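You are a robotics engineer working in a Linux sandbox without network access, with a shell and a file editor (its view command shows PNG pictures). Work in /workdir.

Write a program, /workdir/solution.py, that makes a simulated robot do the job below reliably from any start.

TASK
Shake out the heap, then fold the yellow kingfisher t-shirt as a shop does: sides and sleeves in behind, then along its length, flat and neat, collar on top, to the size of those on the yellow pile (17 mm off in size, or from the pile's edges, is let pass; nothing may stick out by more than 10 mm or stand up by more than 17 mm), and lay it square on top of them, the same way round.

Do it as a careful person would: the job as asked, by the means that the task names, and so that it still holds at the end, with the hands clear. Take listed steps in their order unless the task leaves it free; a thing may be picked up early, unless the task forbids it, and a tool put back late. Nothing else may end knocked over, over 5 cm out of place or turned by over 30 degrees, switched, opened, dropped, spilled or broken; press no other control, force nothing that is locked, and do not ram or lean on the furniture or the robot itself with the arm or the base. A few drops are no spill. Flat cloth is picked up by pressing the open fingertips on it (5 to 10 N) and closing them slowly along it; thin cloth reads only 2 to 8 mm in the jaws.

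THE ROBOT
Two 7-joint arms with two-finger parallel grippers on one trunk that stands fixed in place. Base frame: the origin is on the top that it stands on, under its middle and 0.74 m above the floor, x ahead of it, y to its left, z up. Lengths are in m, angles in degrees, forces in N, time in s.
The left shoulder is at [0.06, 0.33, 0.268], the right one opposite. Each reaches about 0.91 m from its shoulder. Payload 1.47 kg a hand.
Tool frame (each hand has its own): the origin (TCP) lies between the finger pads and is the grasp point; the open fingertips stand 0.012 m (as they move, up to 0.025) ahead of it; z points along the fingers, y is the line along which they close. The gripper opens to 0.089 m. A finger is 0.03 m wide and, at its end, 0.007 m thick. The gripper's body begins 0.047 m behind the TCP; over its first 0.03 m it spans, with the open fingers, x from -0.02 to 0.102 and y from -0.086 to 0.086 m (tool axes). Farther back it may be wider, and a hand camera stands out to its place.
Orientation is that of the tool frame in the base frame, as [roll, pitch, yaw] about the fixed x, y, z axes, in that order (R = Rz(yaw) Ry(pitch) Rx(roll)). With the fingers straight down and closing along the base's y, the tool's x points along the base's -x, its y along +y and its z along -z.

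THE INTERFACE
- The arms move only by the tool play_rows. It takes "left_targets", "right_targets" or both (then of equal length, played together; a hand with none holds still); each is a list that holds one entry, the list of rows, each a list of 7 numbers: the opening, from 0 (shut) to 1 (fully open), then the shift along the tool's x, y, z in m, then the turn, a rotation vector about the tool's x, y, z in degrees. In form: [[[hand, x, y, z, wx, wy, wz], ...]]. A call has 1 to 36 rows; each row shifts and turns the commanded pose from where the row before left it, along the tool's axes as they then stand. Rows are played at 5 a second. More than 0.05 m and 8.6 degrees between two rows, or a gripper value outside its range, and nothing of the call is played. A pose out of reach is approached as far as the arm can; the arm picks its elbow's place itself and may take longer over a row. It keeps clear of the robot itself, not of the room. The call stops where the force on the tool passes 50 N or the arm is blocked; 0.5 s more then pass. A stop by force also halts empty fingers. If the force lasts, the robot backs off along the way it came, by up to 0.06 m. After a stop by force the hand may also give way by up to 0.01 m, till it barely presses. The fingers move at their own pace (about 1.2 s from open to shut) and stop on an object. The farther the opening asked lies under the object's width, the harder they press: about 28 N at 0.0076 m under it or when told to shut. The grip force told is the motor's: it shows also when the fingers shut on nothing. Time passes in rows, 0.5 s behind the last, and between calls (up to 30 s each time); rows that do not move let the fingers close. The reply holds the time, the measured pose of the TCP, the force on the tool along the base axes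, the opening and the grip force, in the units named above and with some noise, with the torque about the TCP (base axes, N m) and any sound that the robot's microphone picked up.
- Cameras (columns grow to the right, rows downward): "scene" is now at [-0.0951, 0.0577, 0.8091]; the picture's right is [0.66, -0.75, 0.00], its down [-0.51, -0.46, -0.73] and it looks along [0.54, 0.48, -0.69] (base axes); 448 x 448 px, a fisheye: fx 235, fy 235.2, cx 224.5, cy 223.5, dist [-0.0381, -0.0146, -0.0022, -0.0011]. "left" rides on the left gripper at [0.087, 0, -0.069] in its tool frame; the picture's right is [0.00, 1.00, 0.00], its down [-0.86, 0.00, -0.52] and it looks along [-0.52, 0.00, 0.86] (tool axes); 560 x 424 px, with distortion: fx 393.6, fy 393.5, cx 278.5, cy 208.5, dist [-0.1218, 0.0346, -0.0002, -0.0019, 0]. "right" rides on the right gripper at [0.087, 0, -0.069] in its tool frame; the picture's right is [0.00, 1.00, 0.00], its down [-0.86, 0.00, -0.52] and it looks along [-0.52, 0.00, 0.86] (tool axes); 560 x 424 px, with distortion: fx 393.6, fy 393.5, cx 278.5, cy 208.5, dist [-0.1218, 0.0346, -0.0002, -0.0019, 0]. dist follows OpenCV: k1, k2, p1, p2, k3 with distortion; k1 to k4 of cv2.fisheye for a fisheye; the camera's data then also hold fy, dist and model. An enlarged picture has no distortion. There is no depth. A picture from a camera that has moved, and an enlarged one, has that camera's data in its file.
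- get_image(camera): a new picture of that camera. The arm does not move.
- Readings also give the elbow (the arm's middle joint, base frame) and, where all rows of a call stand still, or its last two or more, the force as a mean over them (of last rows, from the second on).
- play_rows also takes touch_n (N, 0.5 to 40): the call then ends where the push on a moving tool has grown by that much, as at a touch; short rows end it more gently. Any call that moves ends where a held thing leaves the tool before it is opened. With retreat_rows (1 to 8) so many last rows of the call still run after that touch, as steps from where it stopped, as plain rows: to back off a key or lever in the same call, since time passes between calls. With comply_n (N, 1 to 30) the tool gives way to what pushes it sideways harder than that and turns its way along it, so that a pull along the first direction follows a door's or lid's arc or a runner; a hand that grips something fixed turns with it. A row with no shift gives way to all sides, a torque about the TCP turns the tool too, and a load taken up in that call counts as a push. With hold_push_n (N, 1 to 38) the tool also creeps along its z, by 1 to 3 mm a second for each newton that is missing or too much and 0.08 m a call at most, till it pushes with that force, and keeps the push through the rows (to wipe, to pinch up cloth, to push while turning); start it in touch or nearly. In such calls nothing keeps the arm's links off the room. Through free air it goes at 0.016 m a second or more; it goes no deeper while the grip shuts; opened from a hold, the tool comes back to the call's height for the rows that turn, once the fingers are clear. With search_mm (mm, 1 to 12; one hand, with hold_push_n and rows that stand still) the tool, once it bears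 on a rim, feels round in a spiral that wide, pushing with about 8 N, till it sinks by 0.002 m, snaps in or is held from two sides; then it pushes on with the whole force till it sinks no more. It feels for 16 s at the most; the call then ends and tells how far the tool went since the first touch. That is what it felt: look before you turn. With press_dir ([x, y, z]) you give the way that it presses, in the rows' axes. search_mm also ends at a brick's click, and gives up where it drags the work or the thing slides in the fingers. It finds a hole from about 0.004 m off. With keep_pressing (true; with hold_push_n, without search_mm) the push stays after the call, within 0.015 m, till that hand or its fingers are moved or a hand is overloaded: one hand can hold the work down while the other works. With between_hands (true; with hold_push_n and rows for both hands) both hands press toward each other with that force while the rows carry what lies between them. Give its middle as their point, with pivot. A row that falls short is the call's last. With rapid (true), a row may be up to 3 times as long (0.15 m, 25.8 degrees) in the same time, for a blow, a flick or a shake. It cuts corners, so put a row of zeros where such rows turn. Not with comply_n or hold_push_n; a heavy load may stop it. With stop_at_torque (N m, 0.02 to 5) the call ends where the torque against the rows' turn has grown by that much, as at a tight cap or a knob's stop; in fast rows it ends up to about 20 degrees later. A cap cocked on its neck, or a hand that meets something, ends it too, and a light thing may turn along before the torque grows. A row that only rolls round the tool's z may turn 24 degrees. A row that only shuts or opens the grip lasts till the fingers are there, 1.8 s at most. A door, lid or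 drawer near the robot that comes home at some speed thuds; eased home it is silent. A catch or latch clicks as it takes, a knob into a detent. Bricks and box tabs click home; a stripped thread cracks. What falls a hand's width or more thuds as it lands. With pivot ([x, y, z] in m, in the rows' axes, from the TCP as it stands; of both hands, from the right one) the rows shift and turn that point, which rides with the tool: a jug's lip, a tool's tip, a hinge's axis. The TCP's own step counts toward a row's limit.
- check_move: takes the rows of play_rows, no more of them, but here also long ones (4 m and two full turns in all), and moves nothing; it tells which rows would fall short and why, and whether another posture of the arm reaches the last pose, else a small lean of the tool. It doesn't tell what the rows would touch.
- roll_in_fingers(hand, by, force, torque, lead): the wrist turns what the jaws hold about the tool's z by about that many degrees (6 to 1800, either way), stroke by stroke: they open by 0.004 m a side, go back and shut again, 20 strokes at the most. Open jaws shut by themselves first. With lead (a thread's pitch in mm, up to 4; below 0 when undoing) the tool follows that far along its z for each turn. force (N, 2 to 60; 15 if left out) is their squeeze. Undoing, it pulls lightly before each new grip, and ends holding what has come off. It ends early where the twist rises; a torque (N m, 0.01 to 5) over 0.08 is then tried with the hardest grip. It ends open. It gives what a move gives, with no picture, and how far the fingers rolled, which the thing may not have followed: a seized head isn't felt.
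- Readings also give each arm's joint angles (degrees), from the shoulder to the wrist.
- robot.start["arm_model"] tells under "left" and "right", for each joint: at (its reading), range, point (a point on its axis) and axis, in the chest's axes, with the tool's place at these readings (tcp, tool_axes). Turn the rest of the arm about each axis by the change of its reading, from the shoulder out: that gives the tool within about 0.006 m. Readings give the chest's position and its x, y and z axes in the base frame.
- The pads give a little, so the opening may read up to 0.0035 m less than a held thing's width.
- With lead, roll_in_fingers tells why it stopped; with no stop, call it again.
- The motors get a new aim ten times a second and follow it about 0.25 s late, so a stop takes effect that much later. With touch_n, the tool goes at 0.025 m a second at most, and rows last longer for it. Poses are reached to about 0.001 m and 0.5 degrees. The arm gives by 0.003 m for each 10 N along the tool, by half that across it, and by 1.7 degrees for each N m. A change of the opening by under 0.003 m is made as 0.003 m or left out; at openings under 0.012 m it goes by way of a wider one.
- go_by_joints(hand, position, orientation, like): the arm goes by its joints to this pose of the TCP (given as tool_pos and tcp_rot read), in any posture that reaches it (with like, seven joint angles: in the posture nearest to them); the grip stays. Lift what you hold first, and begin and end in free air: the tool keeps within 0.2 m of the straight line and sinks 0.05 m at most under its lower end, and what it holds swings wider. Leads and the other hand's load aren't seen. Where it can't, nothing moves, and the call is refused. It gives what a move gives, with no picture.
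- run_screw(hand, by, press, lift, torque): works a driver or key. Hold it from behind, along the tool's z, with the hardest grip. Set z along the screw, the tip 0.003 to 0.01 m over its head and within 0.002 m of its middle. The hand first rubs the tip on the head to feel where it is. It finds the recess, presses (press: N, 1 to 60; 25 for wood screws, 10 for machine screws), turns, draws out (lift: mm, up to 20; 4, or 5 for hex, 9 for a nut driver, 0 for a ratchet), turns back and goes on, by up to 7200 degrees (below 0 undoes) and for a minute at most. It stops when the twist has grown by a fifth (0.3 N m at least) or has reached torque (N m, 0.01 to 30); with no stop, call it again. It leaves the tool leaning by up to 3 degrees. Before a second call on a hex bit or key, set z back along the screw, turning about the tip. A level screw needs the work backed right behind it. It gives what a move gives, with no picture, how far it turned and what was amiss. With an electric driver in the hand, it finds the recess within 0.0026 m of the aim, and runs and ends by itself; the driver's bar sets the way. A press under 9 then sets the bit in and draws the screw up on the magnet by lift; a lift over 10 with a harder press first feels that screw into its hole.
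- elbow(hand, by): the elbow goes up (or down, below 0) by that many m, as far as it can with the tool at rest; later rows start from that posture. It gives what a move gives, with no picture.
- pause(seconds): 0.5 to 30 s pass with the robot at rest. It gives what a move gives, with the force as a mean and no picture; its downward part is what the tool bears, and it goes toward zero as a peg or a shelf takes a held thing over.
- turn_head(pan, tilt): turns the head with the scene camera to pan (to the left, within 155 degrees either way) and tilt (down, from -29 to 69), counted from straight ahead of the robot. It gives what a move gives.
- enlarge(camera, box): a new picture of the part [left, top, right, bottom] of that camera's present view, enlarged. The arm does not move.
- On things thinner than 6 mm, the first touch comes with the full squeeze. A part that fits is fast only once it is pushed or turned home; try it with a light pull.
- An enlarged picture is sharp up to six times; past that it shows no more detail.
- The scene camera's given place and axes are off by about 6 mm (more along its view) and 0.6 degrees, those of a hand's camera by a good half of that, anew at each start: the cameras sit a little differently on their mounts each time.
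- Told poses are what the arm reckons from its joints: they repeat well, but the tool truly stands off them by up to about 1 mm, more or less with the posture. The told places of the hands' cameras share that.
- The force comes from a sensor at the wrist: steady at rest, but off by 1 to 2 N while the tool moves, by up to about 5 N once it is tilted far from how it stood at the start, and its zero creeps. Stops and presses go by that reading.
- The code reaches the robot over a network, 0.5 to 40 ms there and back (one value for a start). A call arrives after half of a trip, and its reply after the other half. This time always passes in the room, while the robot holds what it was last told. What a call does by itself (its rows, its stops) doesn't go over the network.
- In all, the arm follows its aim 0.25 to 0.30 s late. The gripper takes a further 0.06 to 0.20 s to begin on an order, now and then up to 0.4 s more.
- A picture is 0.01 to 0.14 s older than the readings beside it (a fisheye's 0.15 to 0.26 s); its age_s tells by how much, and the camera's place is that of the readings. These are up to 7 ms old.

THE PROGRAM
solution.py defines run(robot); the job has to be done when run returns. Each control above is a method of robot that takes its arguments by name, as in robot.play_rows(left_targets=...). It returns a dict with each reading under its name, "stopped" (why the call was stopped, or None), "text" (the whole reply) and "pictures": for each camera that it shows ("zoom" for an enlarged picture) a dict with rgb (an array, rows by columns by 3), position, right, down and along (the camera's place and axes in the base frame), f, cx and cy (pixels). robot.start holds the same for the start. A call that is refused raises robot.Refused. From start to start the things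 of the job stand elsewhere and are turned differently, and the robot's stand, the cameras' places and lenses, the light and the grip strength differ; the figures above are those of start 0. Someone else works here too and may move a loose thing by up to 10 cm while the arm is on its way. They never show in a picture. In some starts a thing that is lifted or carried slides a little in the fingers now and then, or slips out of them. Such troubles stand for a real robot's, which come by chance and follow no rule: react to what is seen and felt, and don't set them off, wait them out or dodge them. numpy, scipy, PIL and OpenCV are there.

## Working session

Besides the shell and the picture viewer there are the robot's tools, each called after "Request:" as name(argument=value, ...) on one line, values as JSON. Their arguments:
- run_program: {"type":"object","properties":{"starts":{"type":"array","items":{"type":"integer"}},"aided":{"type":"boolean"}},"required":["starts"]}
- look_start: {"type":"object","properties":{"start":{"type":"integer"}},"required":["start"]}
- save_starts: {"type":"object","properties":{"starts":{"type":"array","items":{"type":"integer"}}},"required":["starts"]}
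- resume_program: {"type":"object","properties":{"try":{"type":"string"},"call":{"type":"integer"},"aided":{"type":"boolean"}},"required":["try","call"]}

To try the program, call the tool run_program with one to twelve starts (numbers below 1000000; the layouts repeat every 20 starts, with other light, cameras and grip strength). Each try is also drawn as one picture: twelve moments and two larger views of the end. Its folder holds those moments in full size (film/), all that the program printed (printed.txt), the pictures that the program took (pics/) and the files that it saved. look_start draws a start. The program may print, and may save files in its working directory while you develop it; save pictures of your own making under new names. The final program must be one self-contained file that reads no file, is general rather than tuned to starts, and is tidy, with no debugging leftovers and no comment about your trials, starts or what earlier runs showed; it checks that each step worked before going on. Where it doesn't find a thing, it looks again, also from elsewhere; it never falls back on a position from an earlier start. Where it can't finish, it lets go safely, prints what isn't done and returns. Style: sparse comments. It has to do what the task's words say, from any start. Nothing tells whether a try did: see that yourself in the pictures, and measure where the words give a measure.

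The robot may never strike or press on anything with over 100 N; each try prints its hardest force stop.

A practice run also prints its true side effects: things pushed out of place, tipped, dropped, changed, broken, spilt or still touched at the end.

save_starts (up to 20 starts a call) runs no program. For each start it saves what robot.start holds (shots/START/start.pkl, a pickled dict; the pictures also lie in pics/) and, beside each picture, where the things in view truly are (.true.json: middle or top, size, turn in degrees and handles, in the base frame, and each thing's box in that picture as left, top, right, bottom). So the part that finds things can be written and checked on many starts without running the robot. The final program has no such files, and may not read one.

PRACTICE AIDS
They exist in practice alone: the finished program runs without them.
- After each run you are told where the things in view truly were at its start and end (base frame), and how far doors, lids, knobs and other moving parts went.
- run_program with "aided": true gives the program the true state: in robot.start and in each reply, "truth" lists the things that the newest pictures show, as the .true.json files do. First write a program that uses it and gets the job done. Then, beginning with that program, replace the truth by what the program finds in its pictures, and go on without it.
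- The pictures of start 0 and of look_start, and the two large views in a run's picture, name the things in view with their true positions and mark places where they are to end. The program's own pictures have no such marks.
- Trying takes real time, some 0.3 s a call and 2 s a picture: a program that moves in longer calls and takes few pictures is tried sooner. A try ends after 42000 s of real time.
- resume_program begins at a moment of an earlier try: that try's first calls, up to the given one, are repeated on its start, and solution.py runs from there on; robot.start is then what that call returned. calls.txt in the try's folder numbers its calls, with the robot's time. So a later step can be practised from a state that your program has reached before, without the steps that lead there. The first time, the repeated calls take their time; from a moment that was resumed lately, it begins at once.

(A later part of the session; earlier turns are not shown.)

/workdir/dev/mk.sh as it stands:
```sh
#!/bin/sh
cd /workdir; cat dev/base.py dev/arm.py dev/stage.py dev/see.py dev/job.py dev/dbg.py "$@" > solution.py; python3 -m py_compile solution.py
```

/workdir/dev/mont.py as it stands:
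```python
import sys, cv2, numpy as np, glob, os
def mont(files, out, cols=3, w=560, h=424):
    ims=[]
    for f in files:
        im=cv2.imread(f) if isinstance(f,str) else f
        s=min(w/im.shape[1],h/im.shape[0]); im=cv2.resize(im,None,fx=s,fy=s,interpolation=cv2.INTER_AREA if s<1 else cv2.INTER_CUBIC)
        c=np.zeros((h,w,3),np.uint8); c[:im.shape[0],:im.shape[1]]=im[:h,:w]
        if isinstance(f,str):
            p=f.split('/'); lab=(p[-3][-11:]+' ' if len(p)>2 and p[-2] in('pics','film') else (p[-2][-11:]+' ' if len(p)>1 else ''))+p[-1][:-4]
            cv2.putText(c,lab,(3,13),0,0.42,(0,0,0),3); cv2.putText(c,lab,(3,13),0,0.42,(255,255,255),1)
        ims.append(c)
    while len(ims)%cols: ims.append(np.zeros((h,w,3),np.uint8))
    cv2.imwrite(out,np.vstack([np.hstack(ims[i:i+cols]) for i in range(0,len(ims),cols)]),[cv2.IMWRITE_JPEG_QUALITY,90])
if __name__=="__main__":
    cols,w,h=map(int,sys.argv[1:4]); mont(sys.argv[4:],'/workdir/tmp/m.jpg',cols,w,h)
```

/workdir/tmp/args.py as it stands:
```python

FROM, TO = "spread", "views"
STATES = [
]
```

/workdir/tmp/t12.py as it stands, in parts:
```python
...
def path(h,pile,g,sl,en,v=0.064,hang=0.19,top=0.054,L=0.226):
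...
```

View /workdir/tmp/m.jpg

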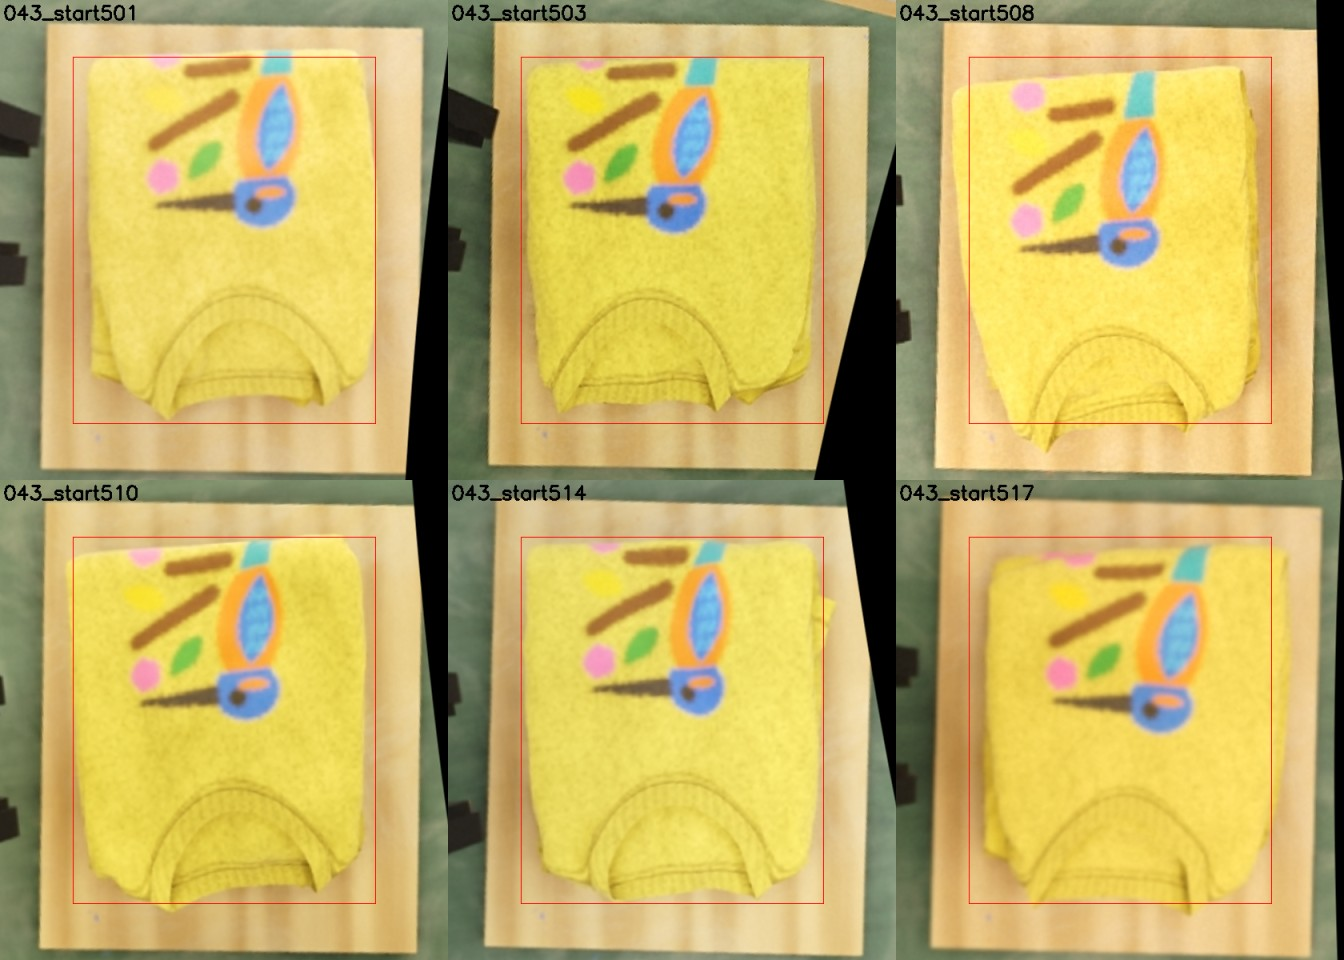

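View /workdir/runs/043_start517/film.png

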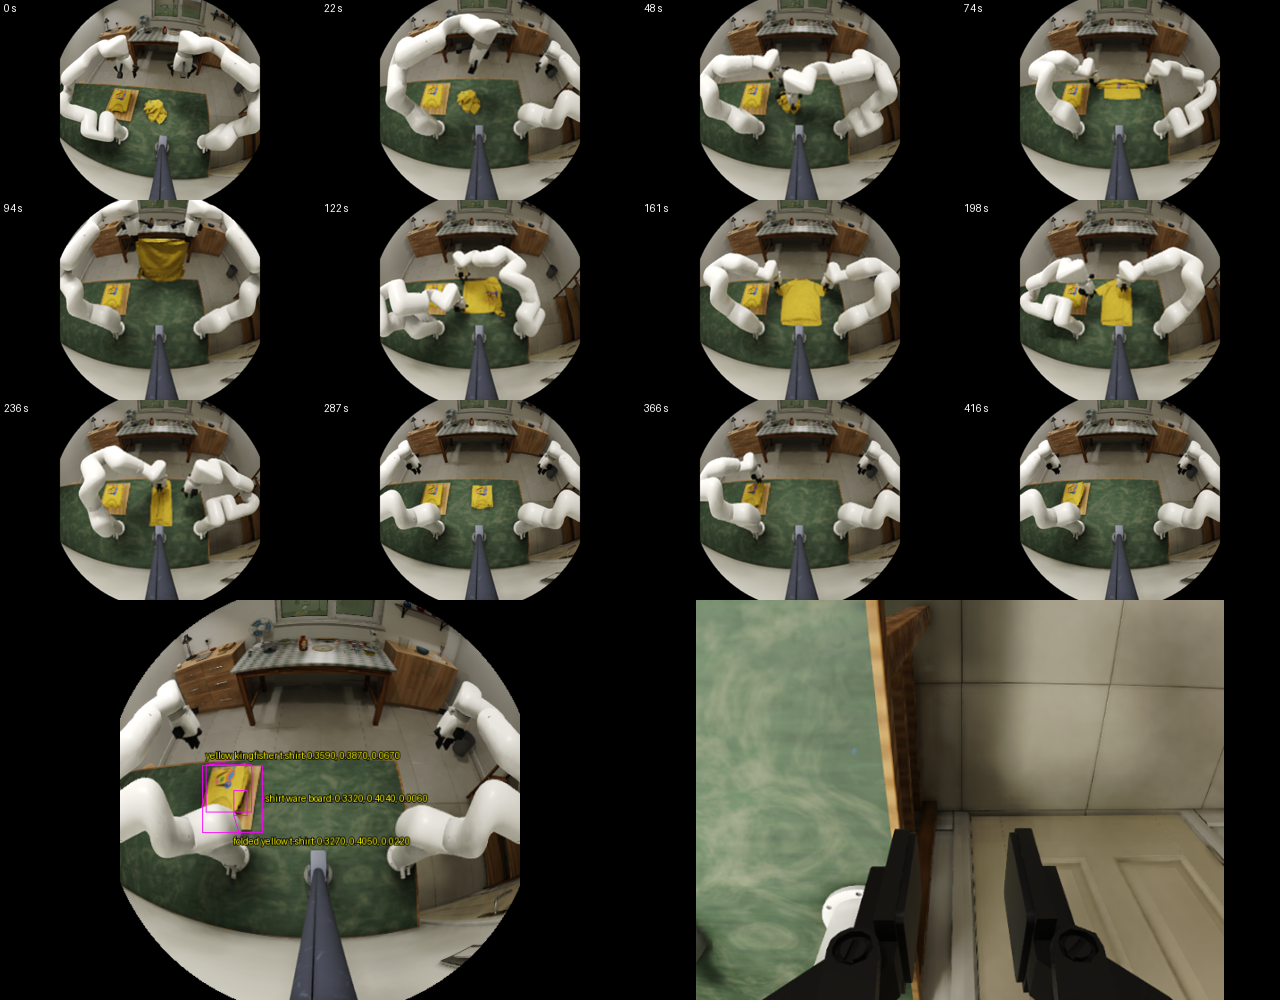

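```bash
cd /workdir && P=runs/043_start517/pics; python3 dev/mont.py 4 448 448 $P/103_zoom.png $P/134_zoom.png $P/152_zoom.png $P/166_zoom.png $P/174_zoom.png $P/187_zoom.png $P/191_zoom.png $P/198_zoom.png $P/200_zoom.png $P/237_scene.png; cp tmp/m.jpg tmp/m1.jpg
```

```text
(no output)
```

View /workdir/tmp/m1.jpg

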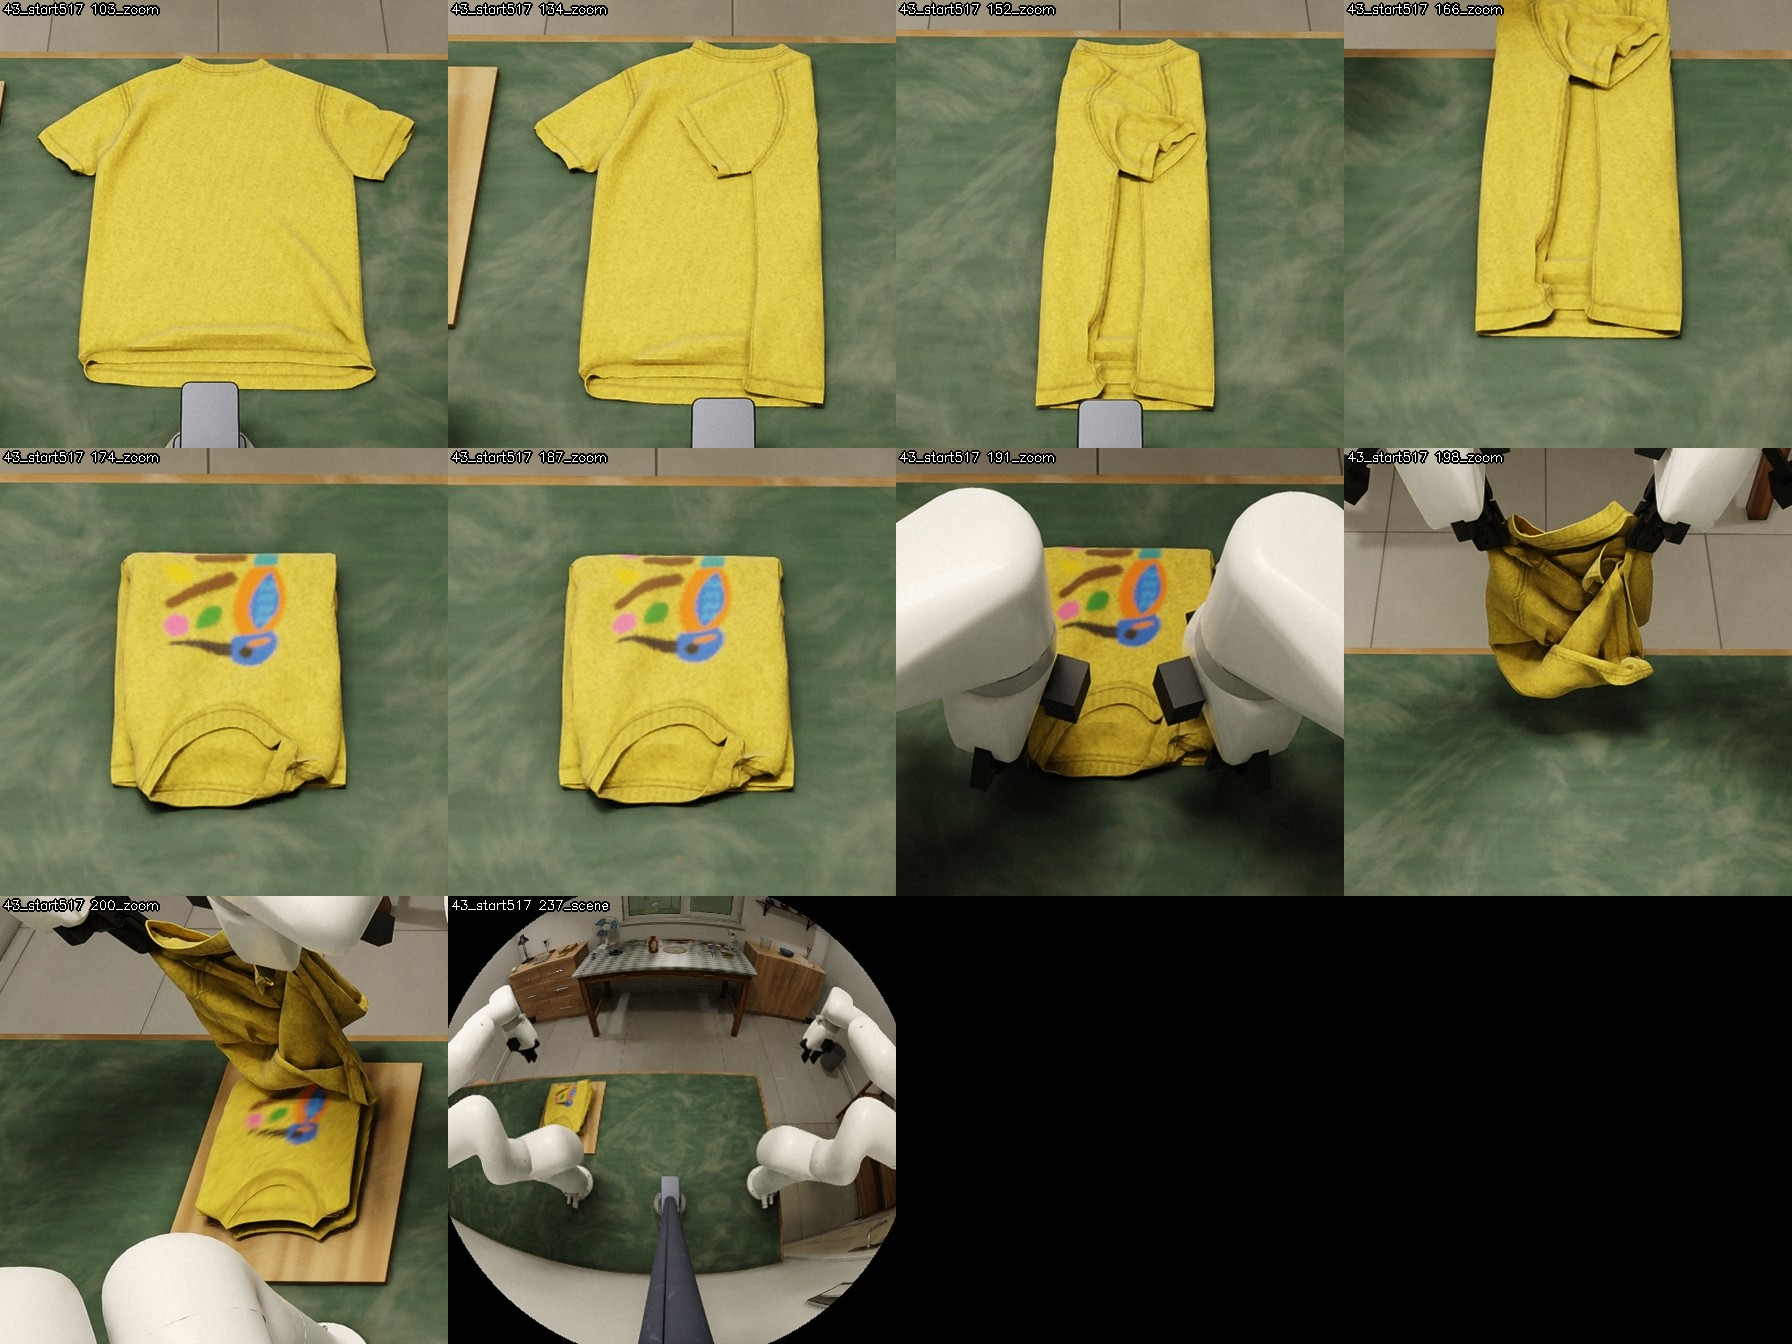

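```bash
cd /workdir && cat > dev/zooms.py <<'E'
import sys,glob,os; sys.path.insert(0,'/workdir/dev')
import mont
def num(s): return int(os.path.basename(s).split('_')[0])
run=sys.argv[1].rstrip('/'); lo,hi=(int(a) for a in sys.argv[2:4]); cols=int(sys.argv[4]) if len(sys.argv)>4 else 4; w=int(sys.argv[5]) if len(sys.argv)>5 else 400
fs=[f for f in sorted(glob.glob(run+'/pics/*_zoom.png'),key=num) if lo<=num(f)<=hi]
os.system('python3 /workdir/dev/mont.py %d %d %d %s'%(cols,w,w,' '.join(fs)))
print([num(f) for f in fs])
E
python3 dev/zooms.py runs/043_start508 100 300 4 420; cp tmp/m.jpg tmp/m1.jpg; python3 dev/zooms.py runs/043_start514 20 620 10 200; cp tmp/m.jpg tmp/m2.jpg
```

```text
[110, 114, 129, 133, 146, 148, 152, 165, 167, 171, 176, 185, 198, 202, 209, 211]
[26, 35, 52, 61, 66, 72, 81, 90, 95, 112, 116, 131, 135, 153, 155, 159, 166, 175, 188, 192, 197, 204, 211, 229, 236, 250, 258, 265, 273, 280, 287, 293, 301, 305, 310, 318, 325, 334, 342, 346, 351, 359, 363, 368, 376, 383, 390, 398, 405, 415, 423, 430, 436, 444, 451, 458, 465, 472, 483, 490, 494, 499, 506, 514, 518, 530, 534, 546, 550, 554, 561, 573, 577, 581, 583]
```

View /workdir/tmp/m1.jpg

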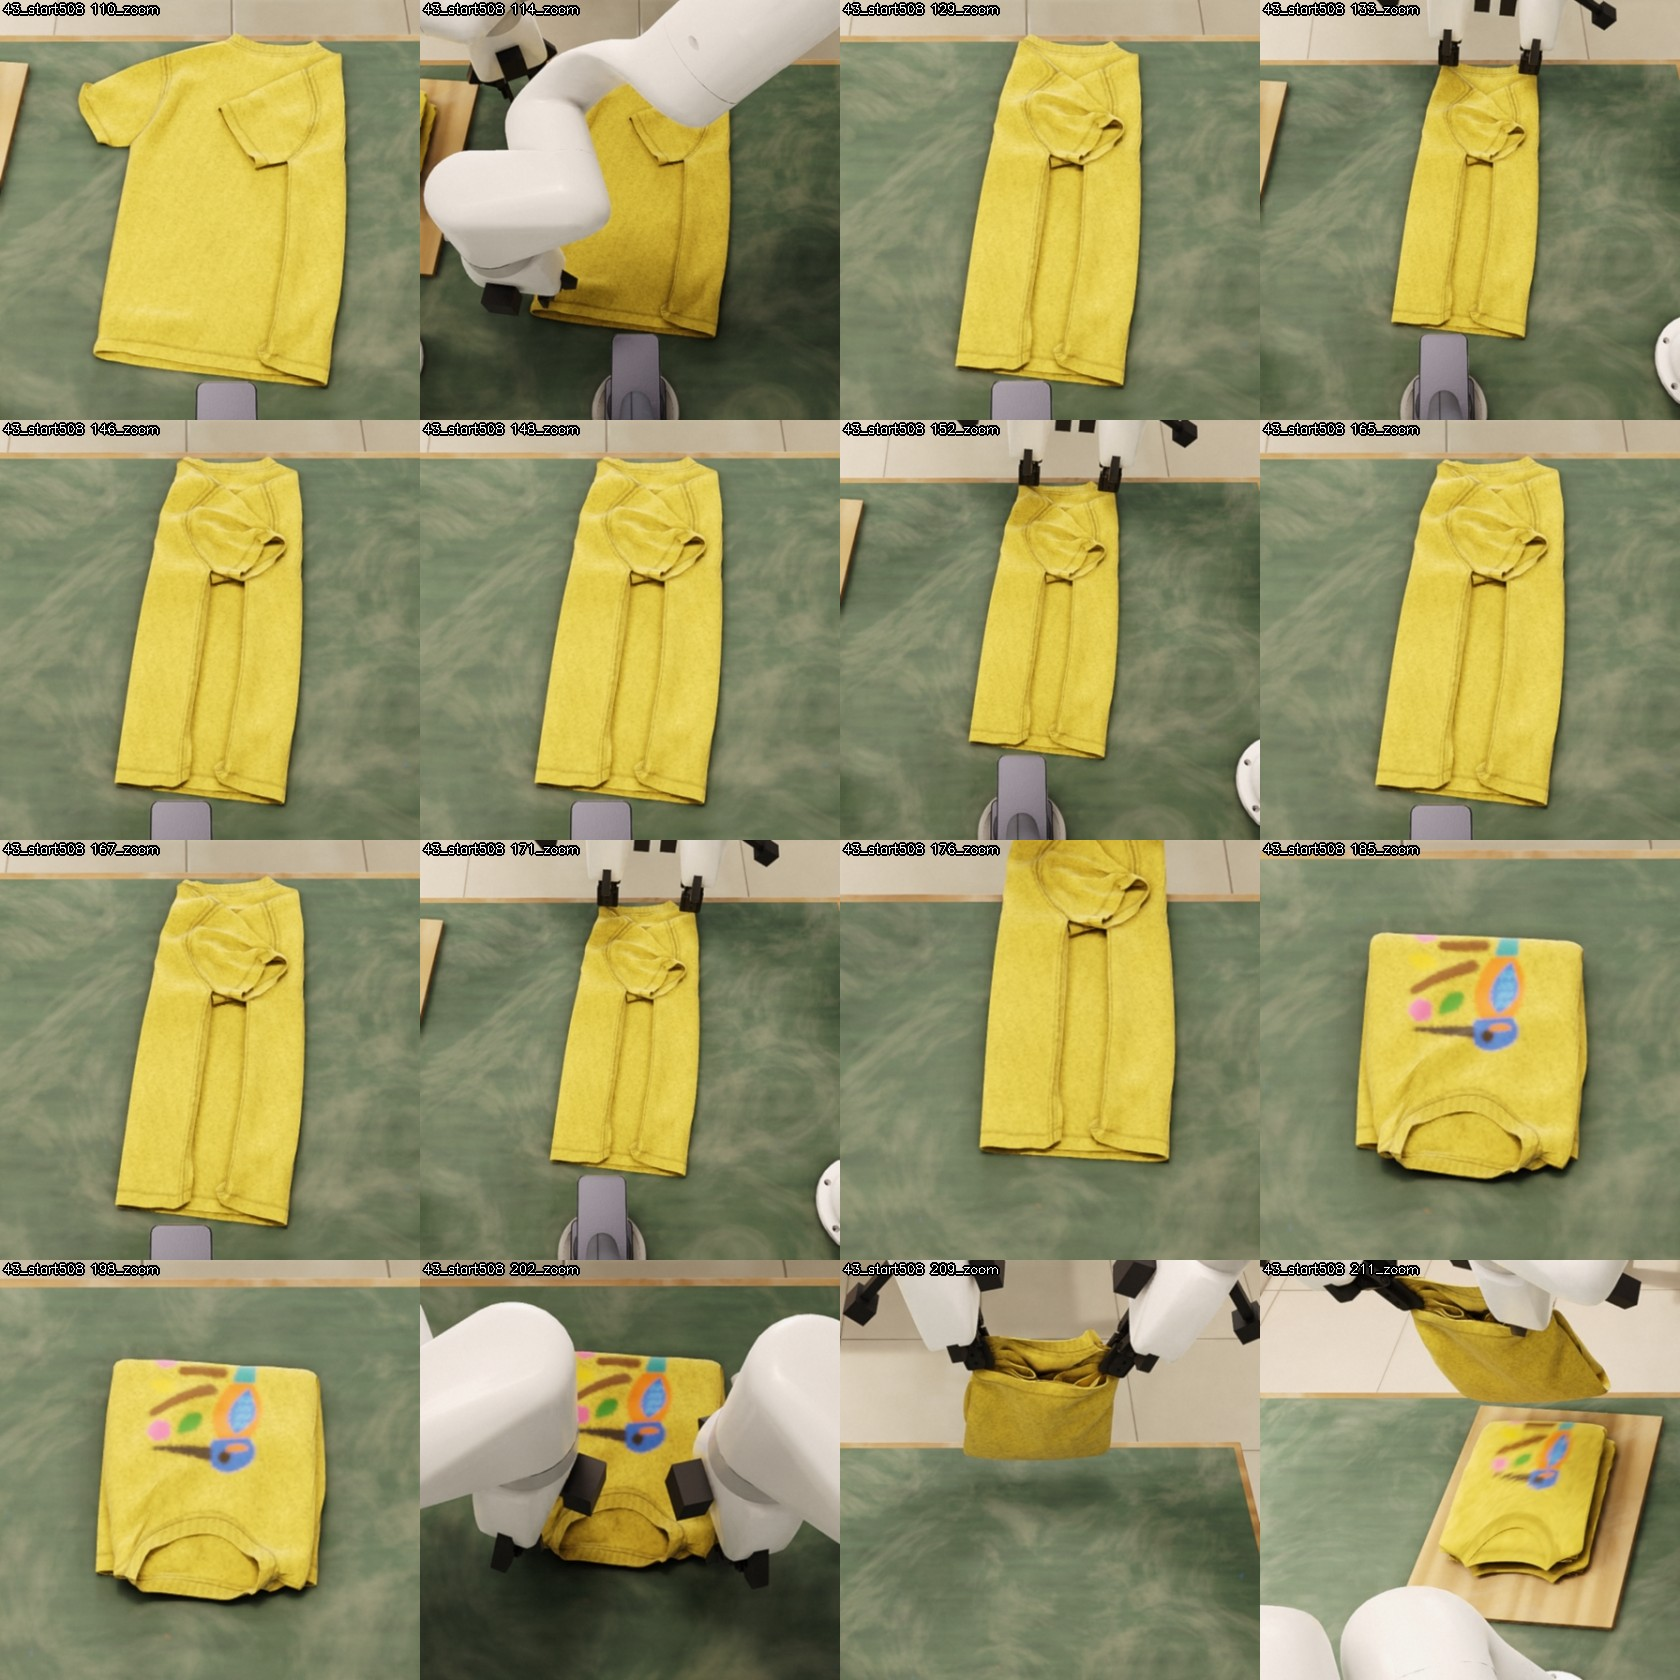

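View /workdir/tmp/m2.jpg

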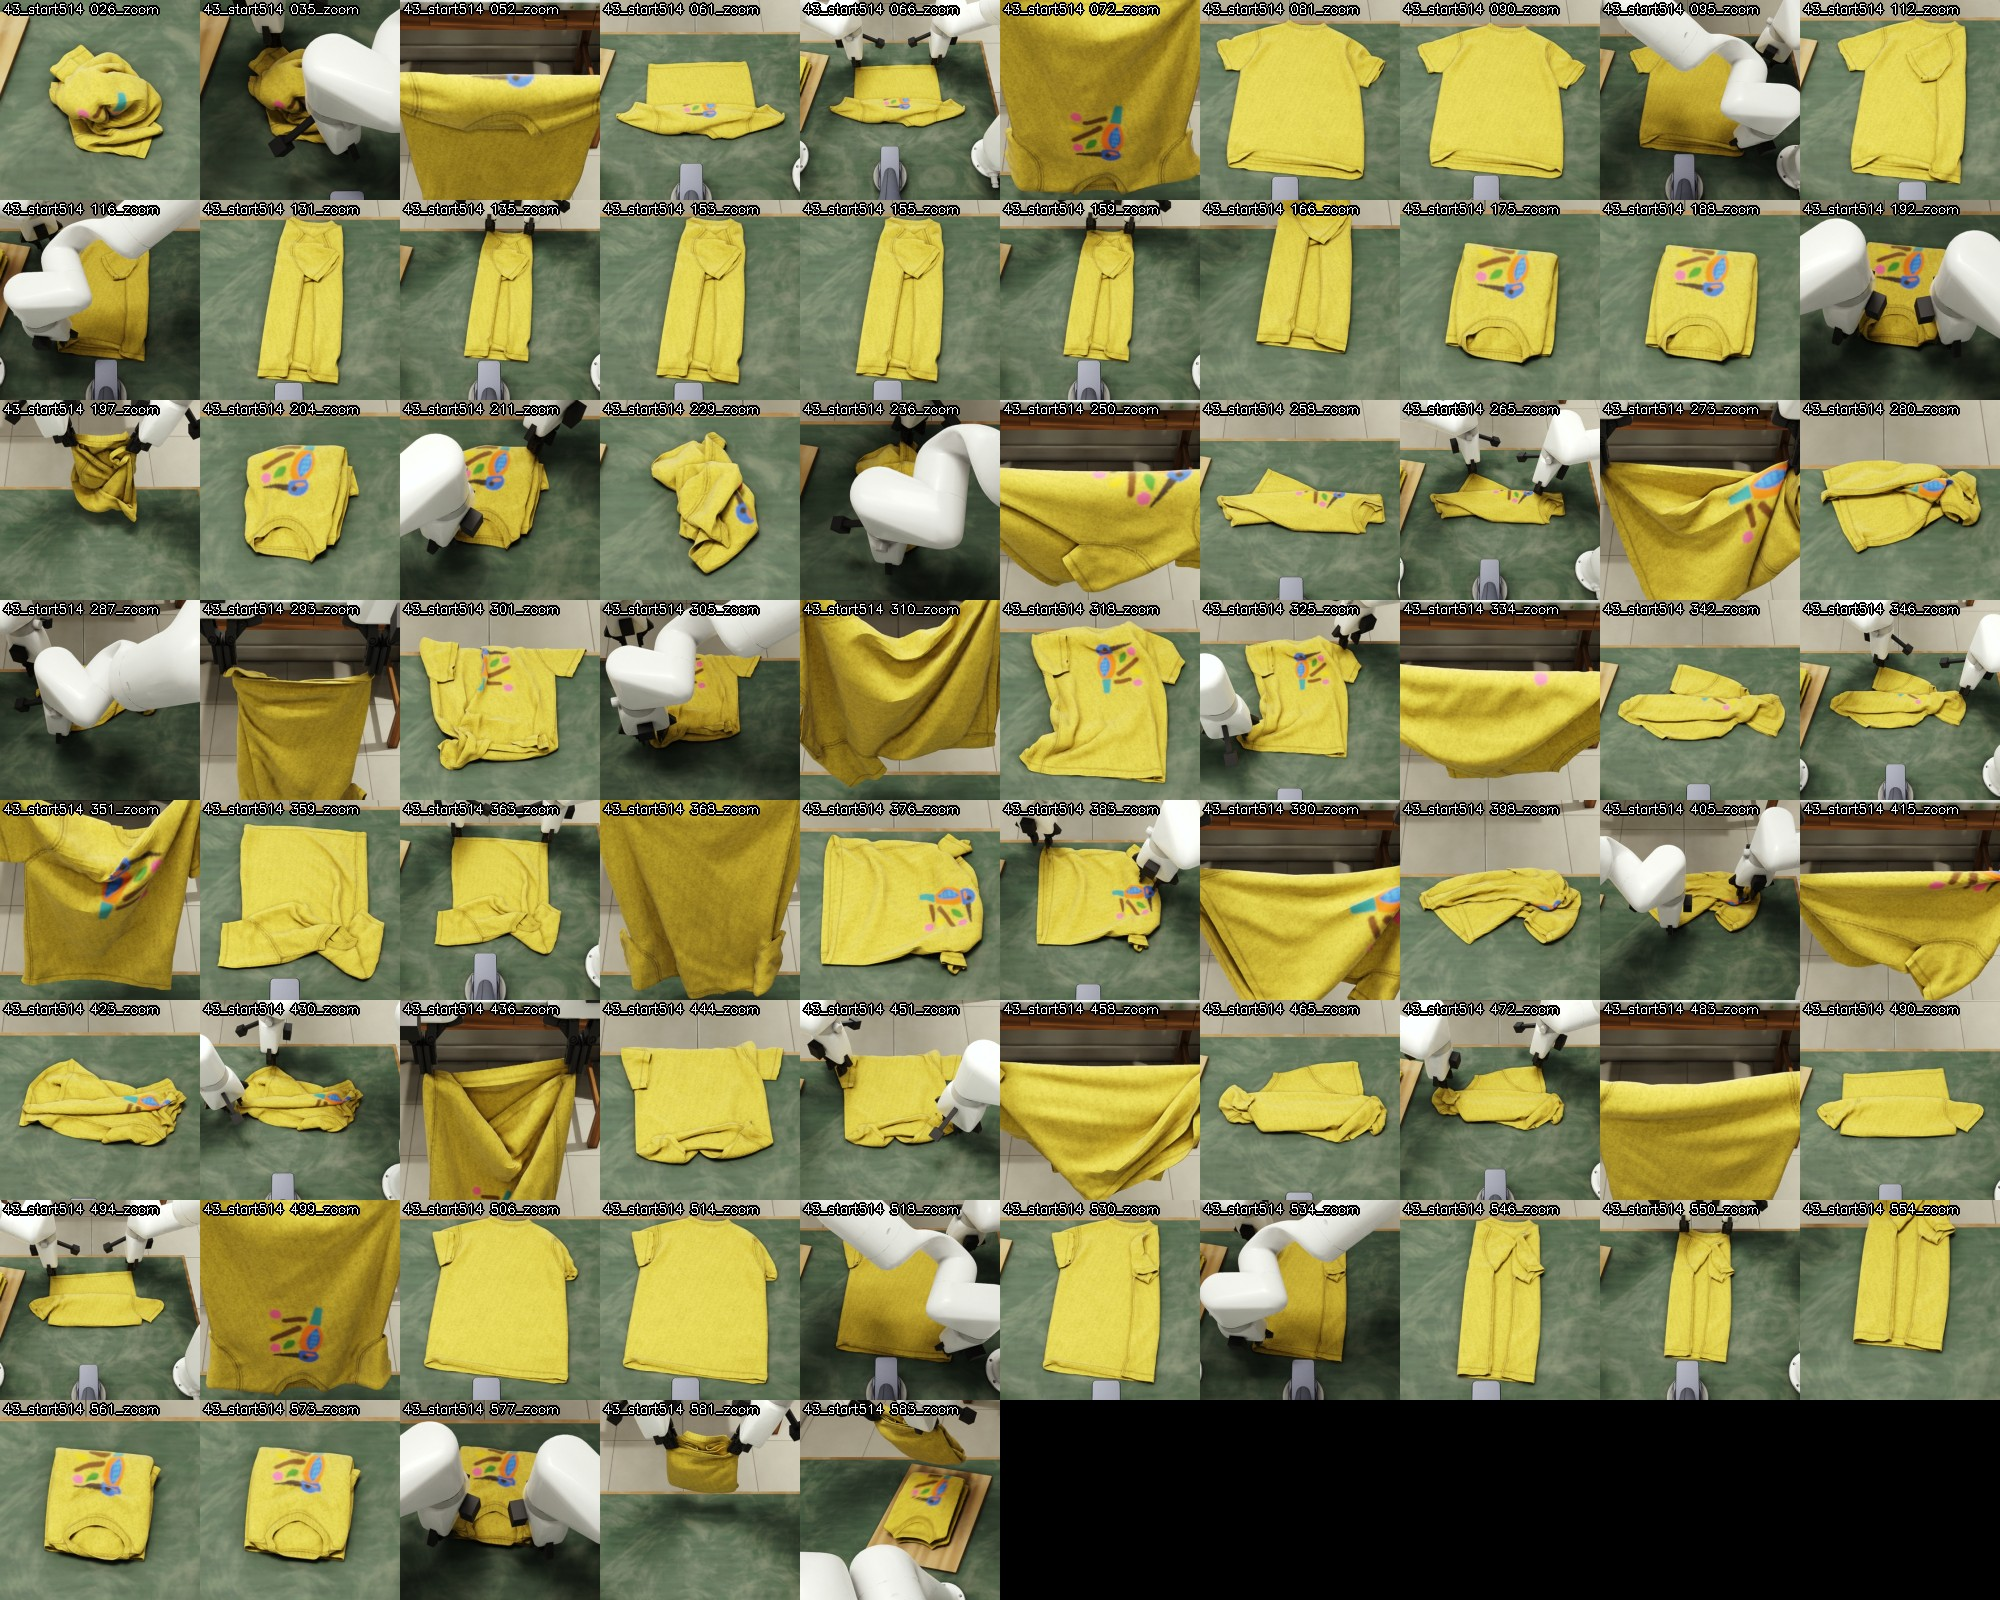

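```bash
cd /workdir && cat runs/043_start517/calls.txt | sed -n 135,172p | tr '\n' ';'; echo; cat runs/043_start514/calls.txt | sed -n 108,165p | tr '\n' ';'; cat dev/go.sh; cat runs/043_start517/pics/191_zoom.json | head -c 900; ls runs/043_start517/pics | head -20
```

```text
135 265.5 s play_rows;136 267.9 s play_rows;137 270.3 s play_rows;138 270.3 s enlarge;139 275.6 s play_rows;140 277.9 s play_rows;141 279.3 s play_rows;142 283.1 s go_by_joints;143 286.9 s go_by_joints;144 286.9 s get_image;145 287.2 s enlarge;146 290.1 s go_by_joints;147 298.7 s play_rows;148 301.2 s play_rows;149 302.2 s play_rows;150 304.1 s go_by_joints;151 306.9 s go_by_joints;152 306.9 s get_image;153 308.3 s go_by_joints;154 308.4 s get_image;155 311.0 s go_by_joints;156 311.0 s get_image;157 311.3 s enlarge;158 315.3 s go_by_joints;159 318.8 s go_by_joints;160 320.0 s play_rows;161 320.0 s enlarge;162 321.6 s play_rows;163 324.0 s play_rows;164 325.1 s play_rows;165 326.3 s play_rows;166 329.5 s play_rows;167 329.5 s enlarge;168 333.6 s play_rows;169 333.6 s enlarge;170 337.4 s play_rows;171 340.2 s play_rows;172 343.0 s play_rows;
108 208.8 s get_image;109 209.1 s enlarge;110 213.9 s go_by_joints;111 217.4 s go_by_joints;112 218.6 s play_rows;113 218.6 s enlarge;114 220.0 s play_rows;115 222.4 s play_rows;116 223.6 s play_rows;117 224.7 s play_rows;118 225.5 s play_rows;119 227.5 s play_rows;120 229.8 s play_rows;121 231.0 s play_rows;122 232.2 s play_rows;123 233.5 s play_rows;124 235.3 s play_rows;125 236.8 s play_rows;126 240.4 s go_by_joints;127 244.3 s go_by_joints;128 244.3 s get_image;129 244.6 s enlarge;130 244.7 s get_image;131 244.9 s enlarge;132 248.9 s go_by_joints;133 252.4 s go_by_joints;134 253.6 s play_rows;135 253.6 s enlarge;136 255.0 s play_rows;137 258.0 s play_rows;138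 259.2 s play_rows;139 260.4 s play_rows;140 262.8 s play_rows;141 262.8 s enlarge;142 266.8 s play_rows;143 268.1 s play_rows;144 269.9 s play_rows;145 271.5 s play_rows;146 275.4 s go_by_joints;147 279.1 s go_by_joints;148 279.1 s get_image;149 279.3 s enlarge;150 281.6 s go_by_joints;151 289.6 s play_rows;152 292.8 s play_rows;153 293.8 s play_rows;154 295.7 s go_by_joints;155 298.5 s go_by_joints;156 298.5 s get_image;157 299.8 s go_by_joints;158 299.8 s get_image;159 302.4 s go_by_joints;160 302.4 s get_image;161 302.7 s enlarge;162 306.6 s go_by_joints;163 310.2 s go_by_joints;164 311.4 s play_rows;165 311.4 s enlarge;#!/bin/sh
# usage: go.sh FROM TO [rundirs]   (states taken from the rundirs' logs, lines 'before FROM', chosen by clock)
cd /workdir
A=$1; B=$2; shift; shift
printf '\nFROM, TO = "%s", "%s"\nSTATES = [\n' "$A" "$B" > tmp/args.py
for d in "$@"; do grep -E "^STATE before $A" $d/log.txt | sed -E 's/^.*clock ([0-9.]+) (.*)$/(\1, \2),/' >> tmp/args.py; done
echo "]" >> tmp/args.py
dev/mk.sh dev/main.py tmp/args.py
{"position": [-0.0929, -0.0001, 0.7842], "right": [-0.0006, -1.0, 0.0], "down": [-0.8822, 0.0006, -0.4708], "along": [0.4708, -0.0003, -0.8822], "f": 1047.4, "cx": 199.7, "cy": 242.9, "age_s": 0.199}000_left.json
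000_left.png
000_right.json
000_right.png
000_scene.json
000_scene.png
005_scene.json
005_scene.png
006_zoom.json
006_zoom.png
007_zoom.json
007_zoom.png
009_right.json
009_right.png
012_right.json
012_right.png
016_left.json
016_left.png
019_left.json
019_left.png
```

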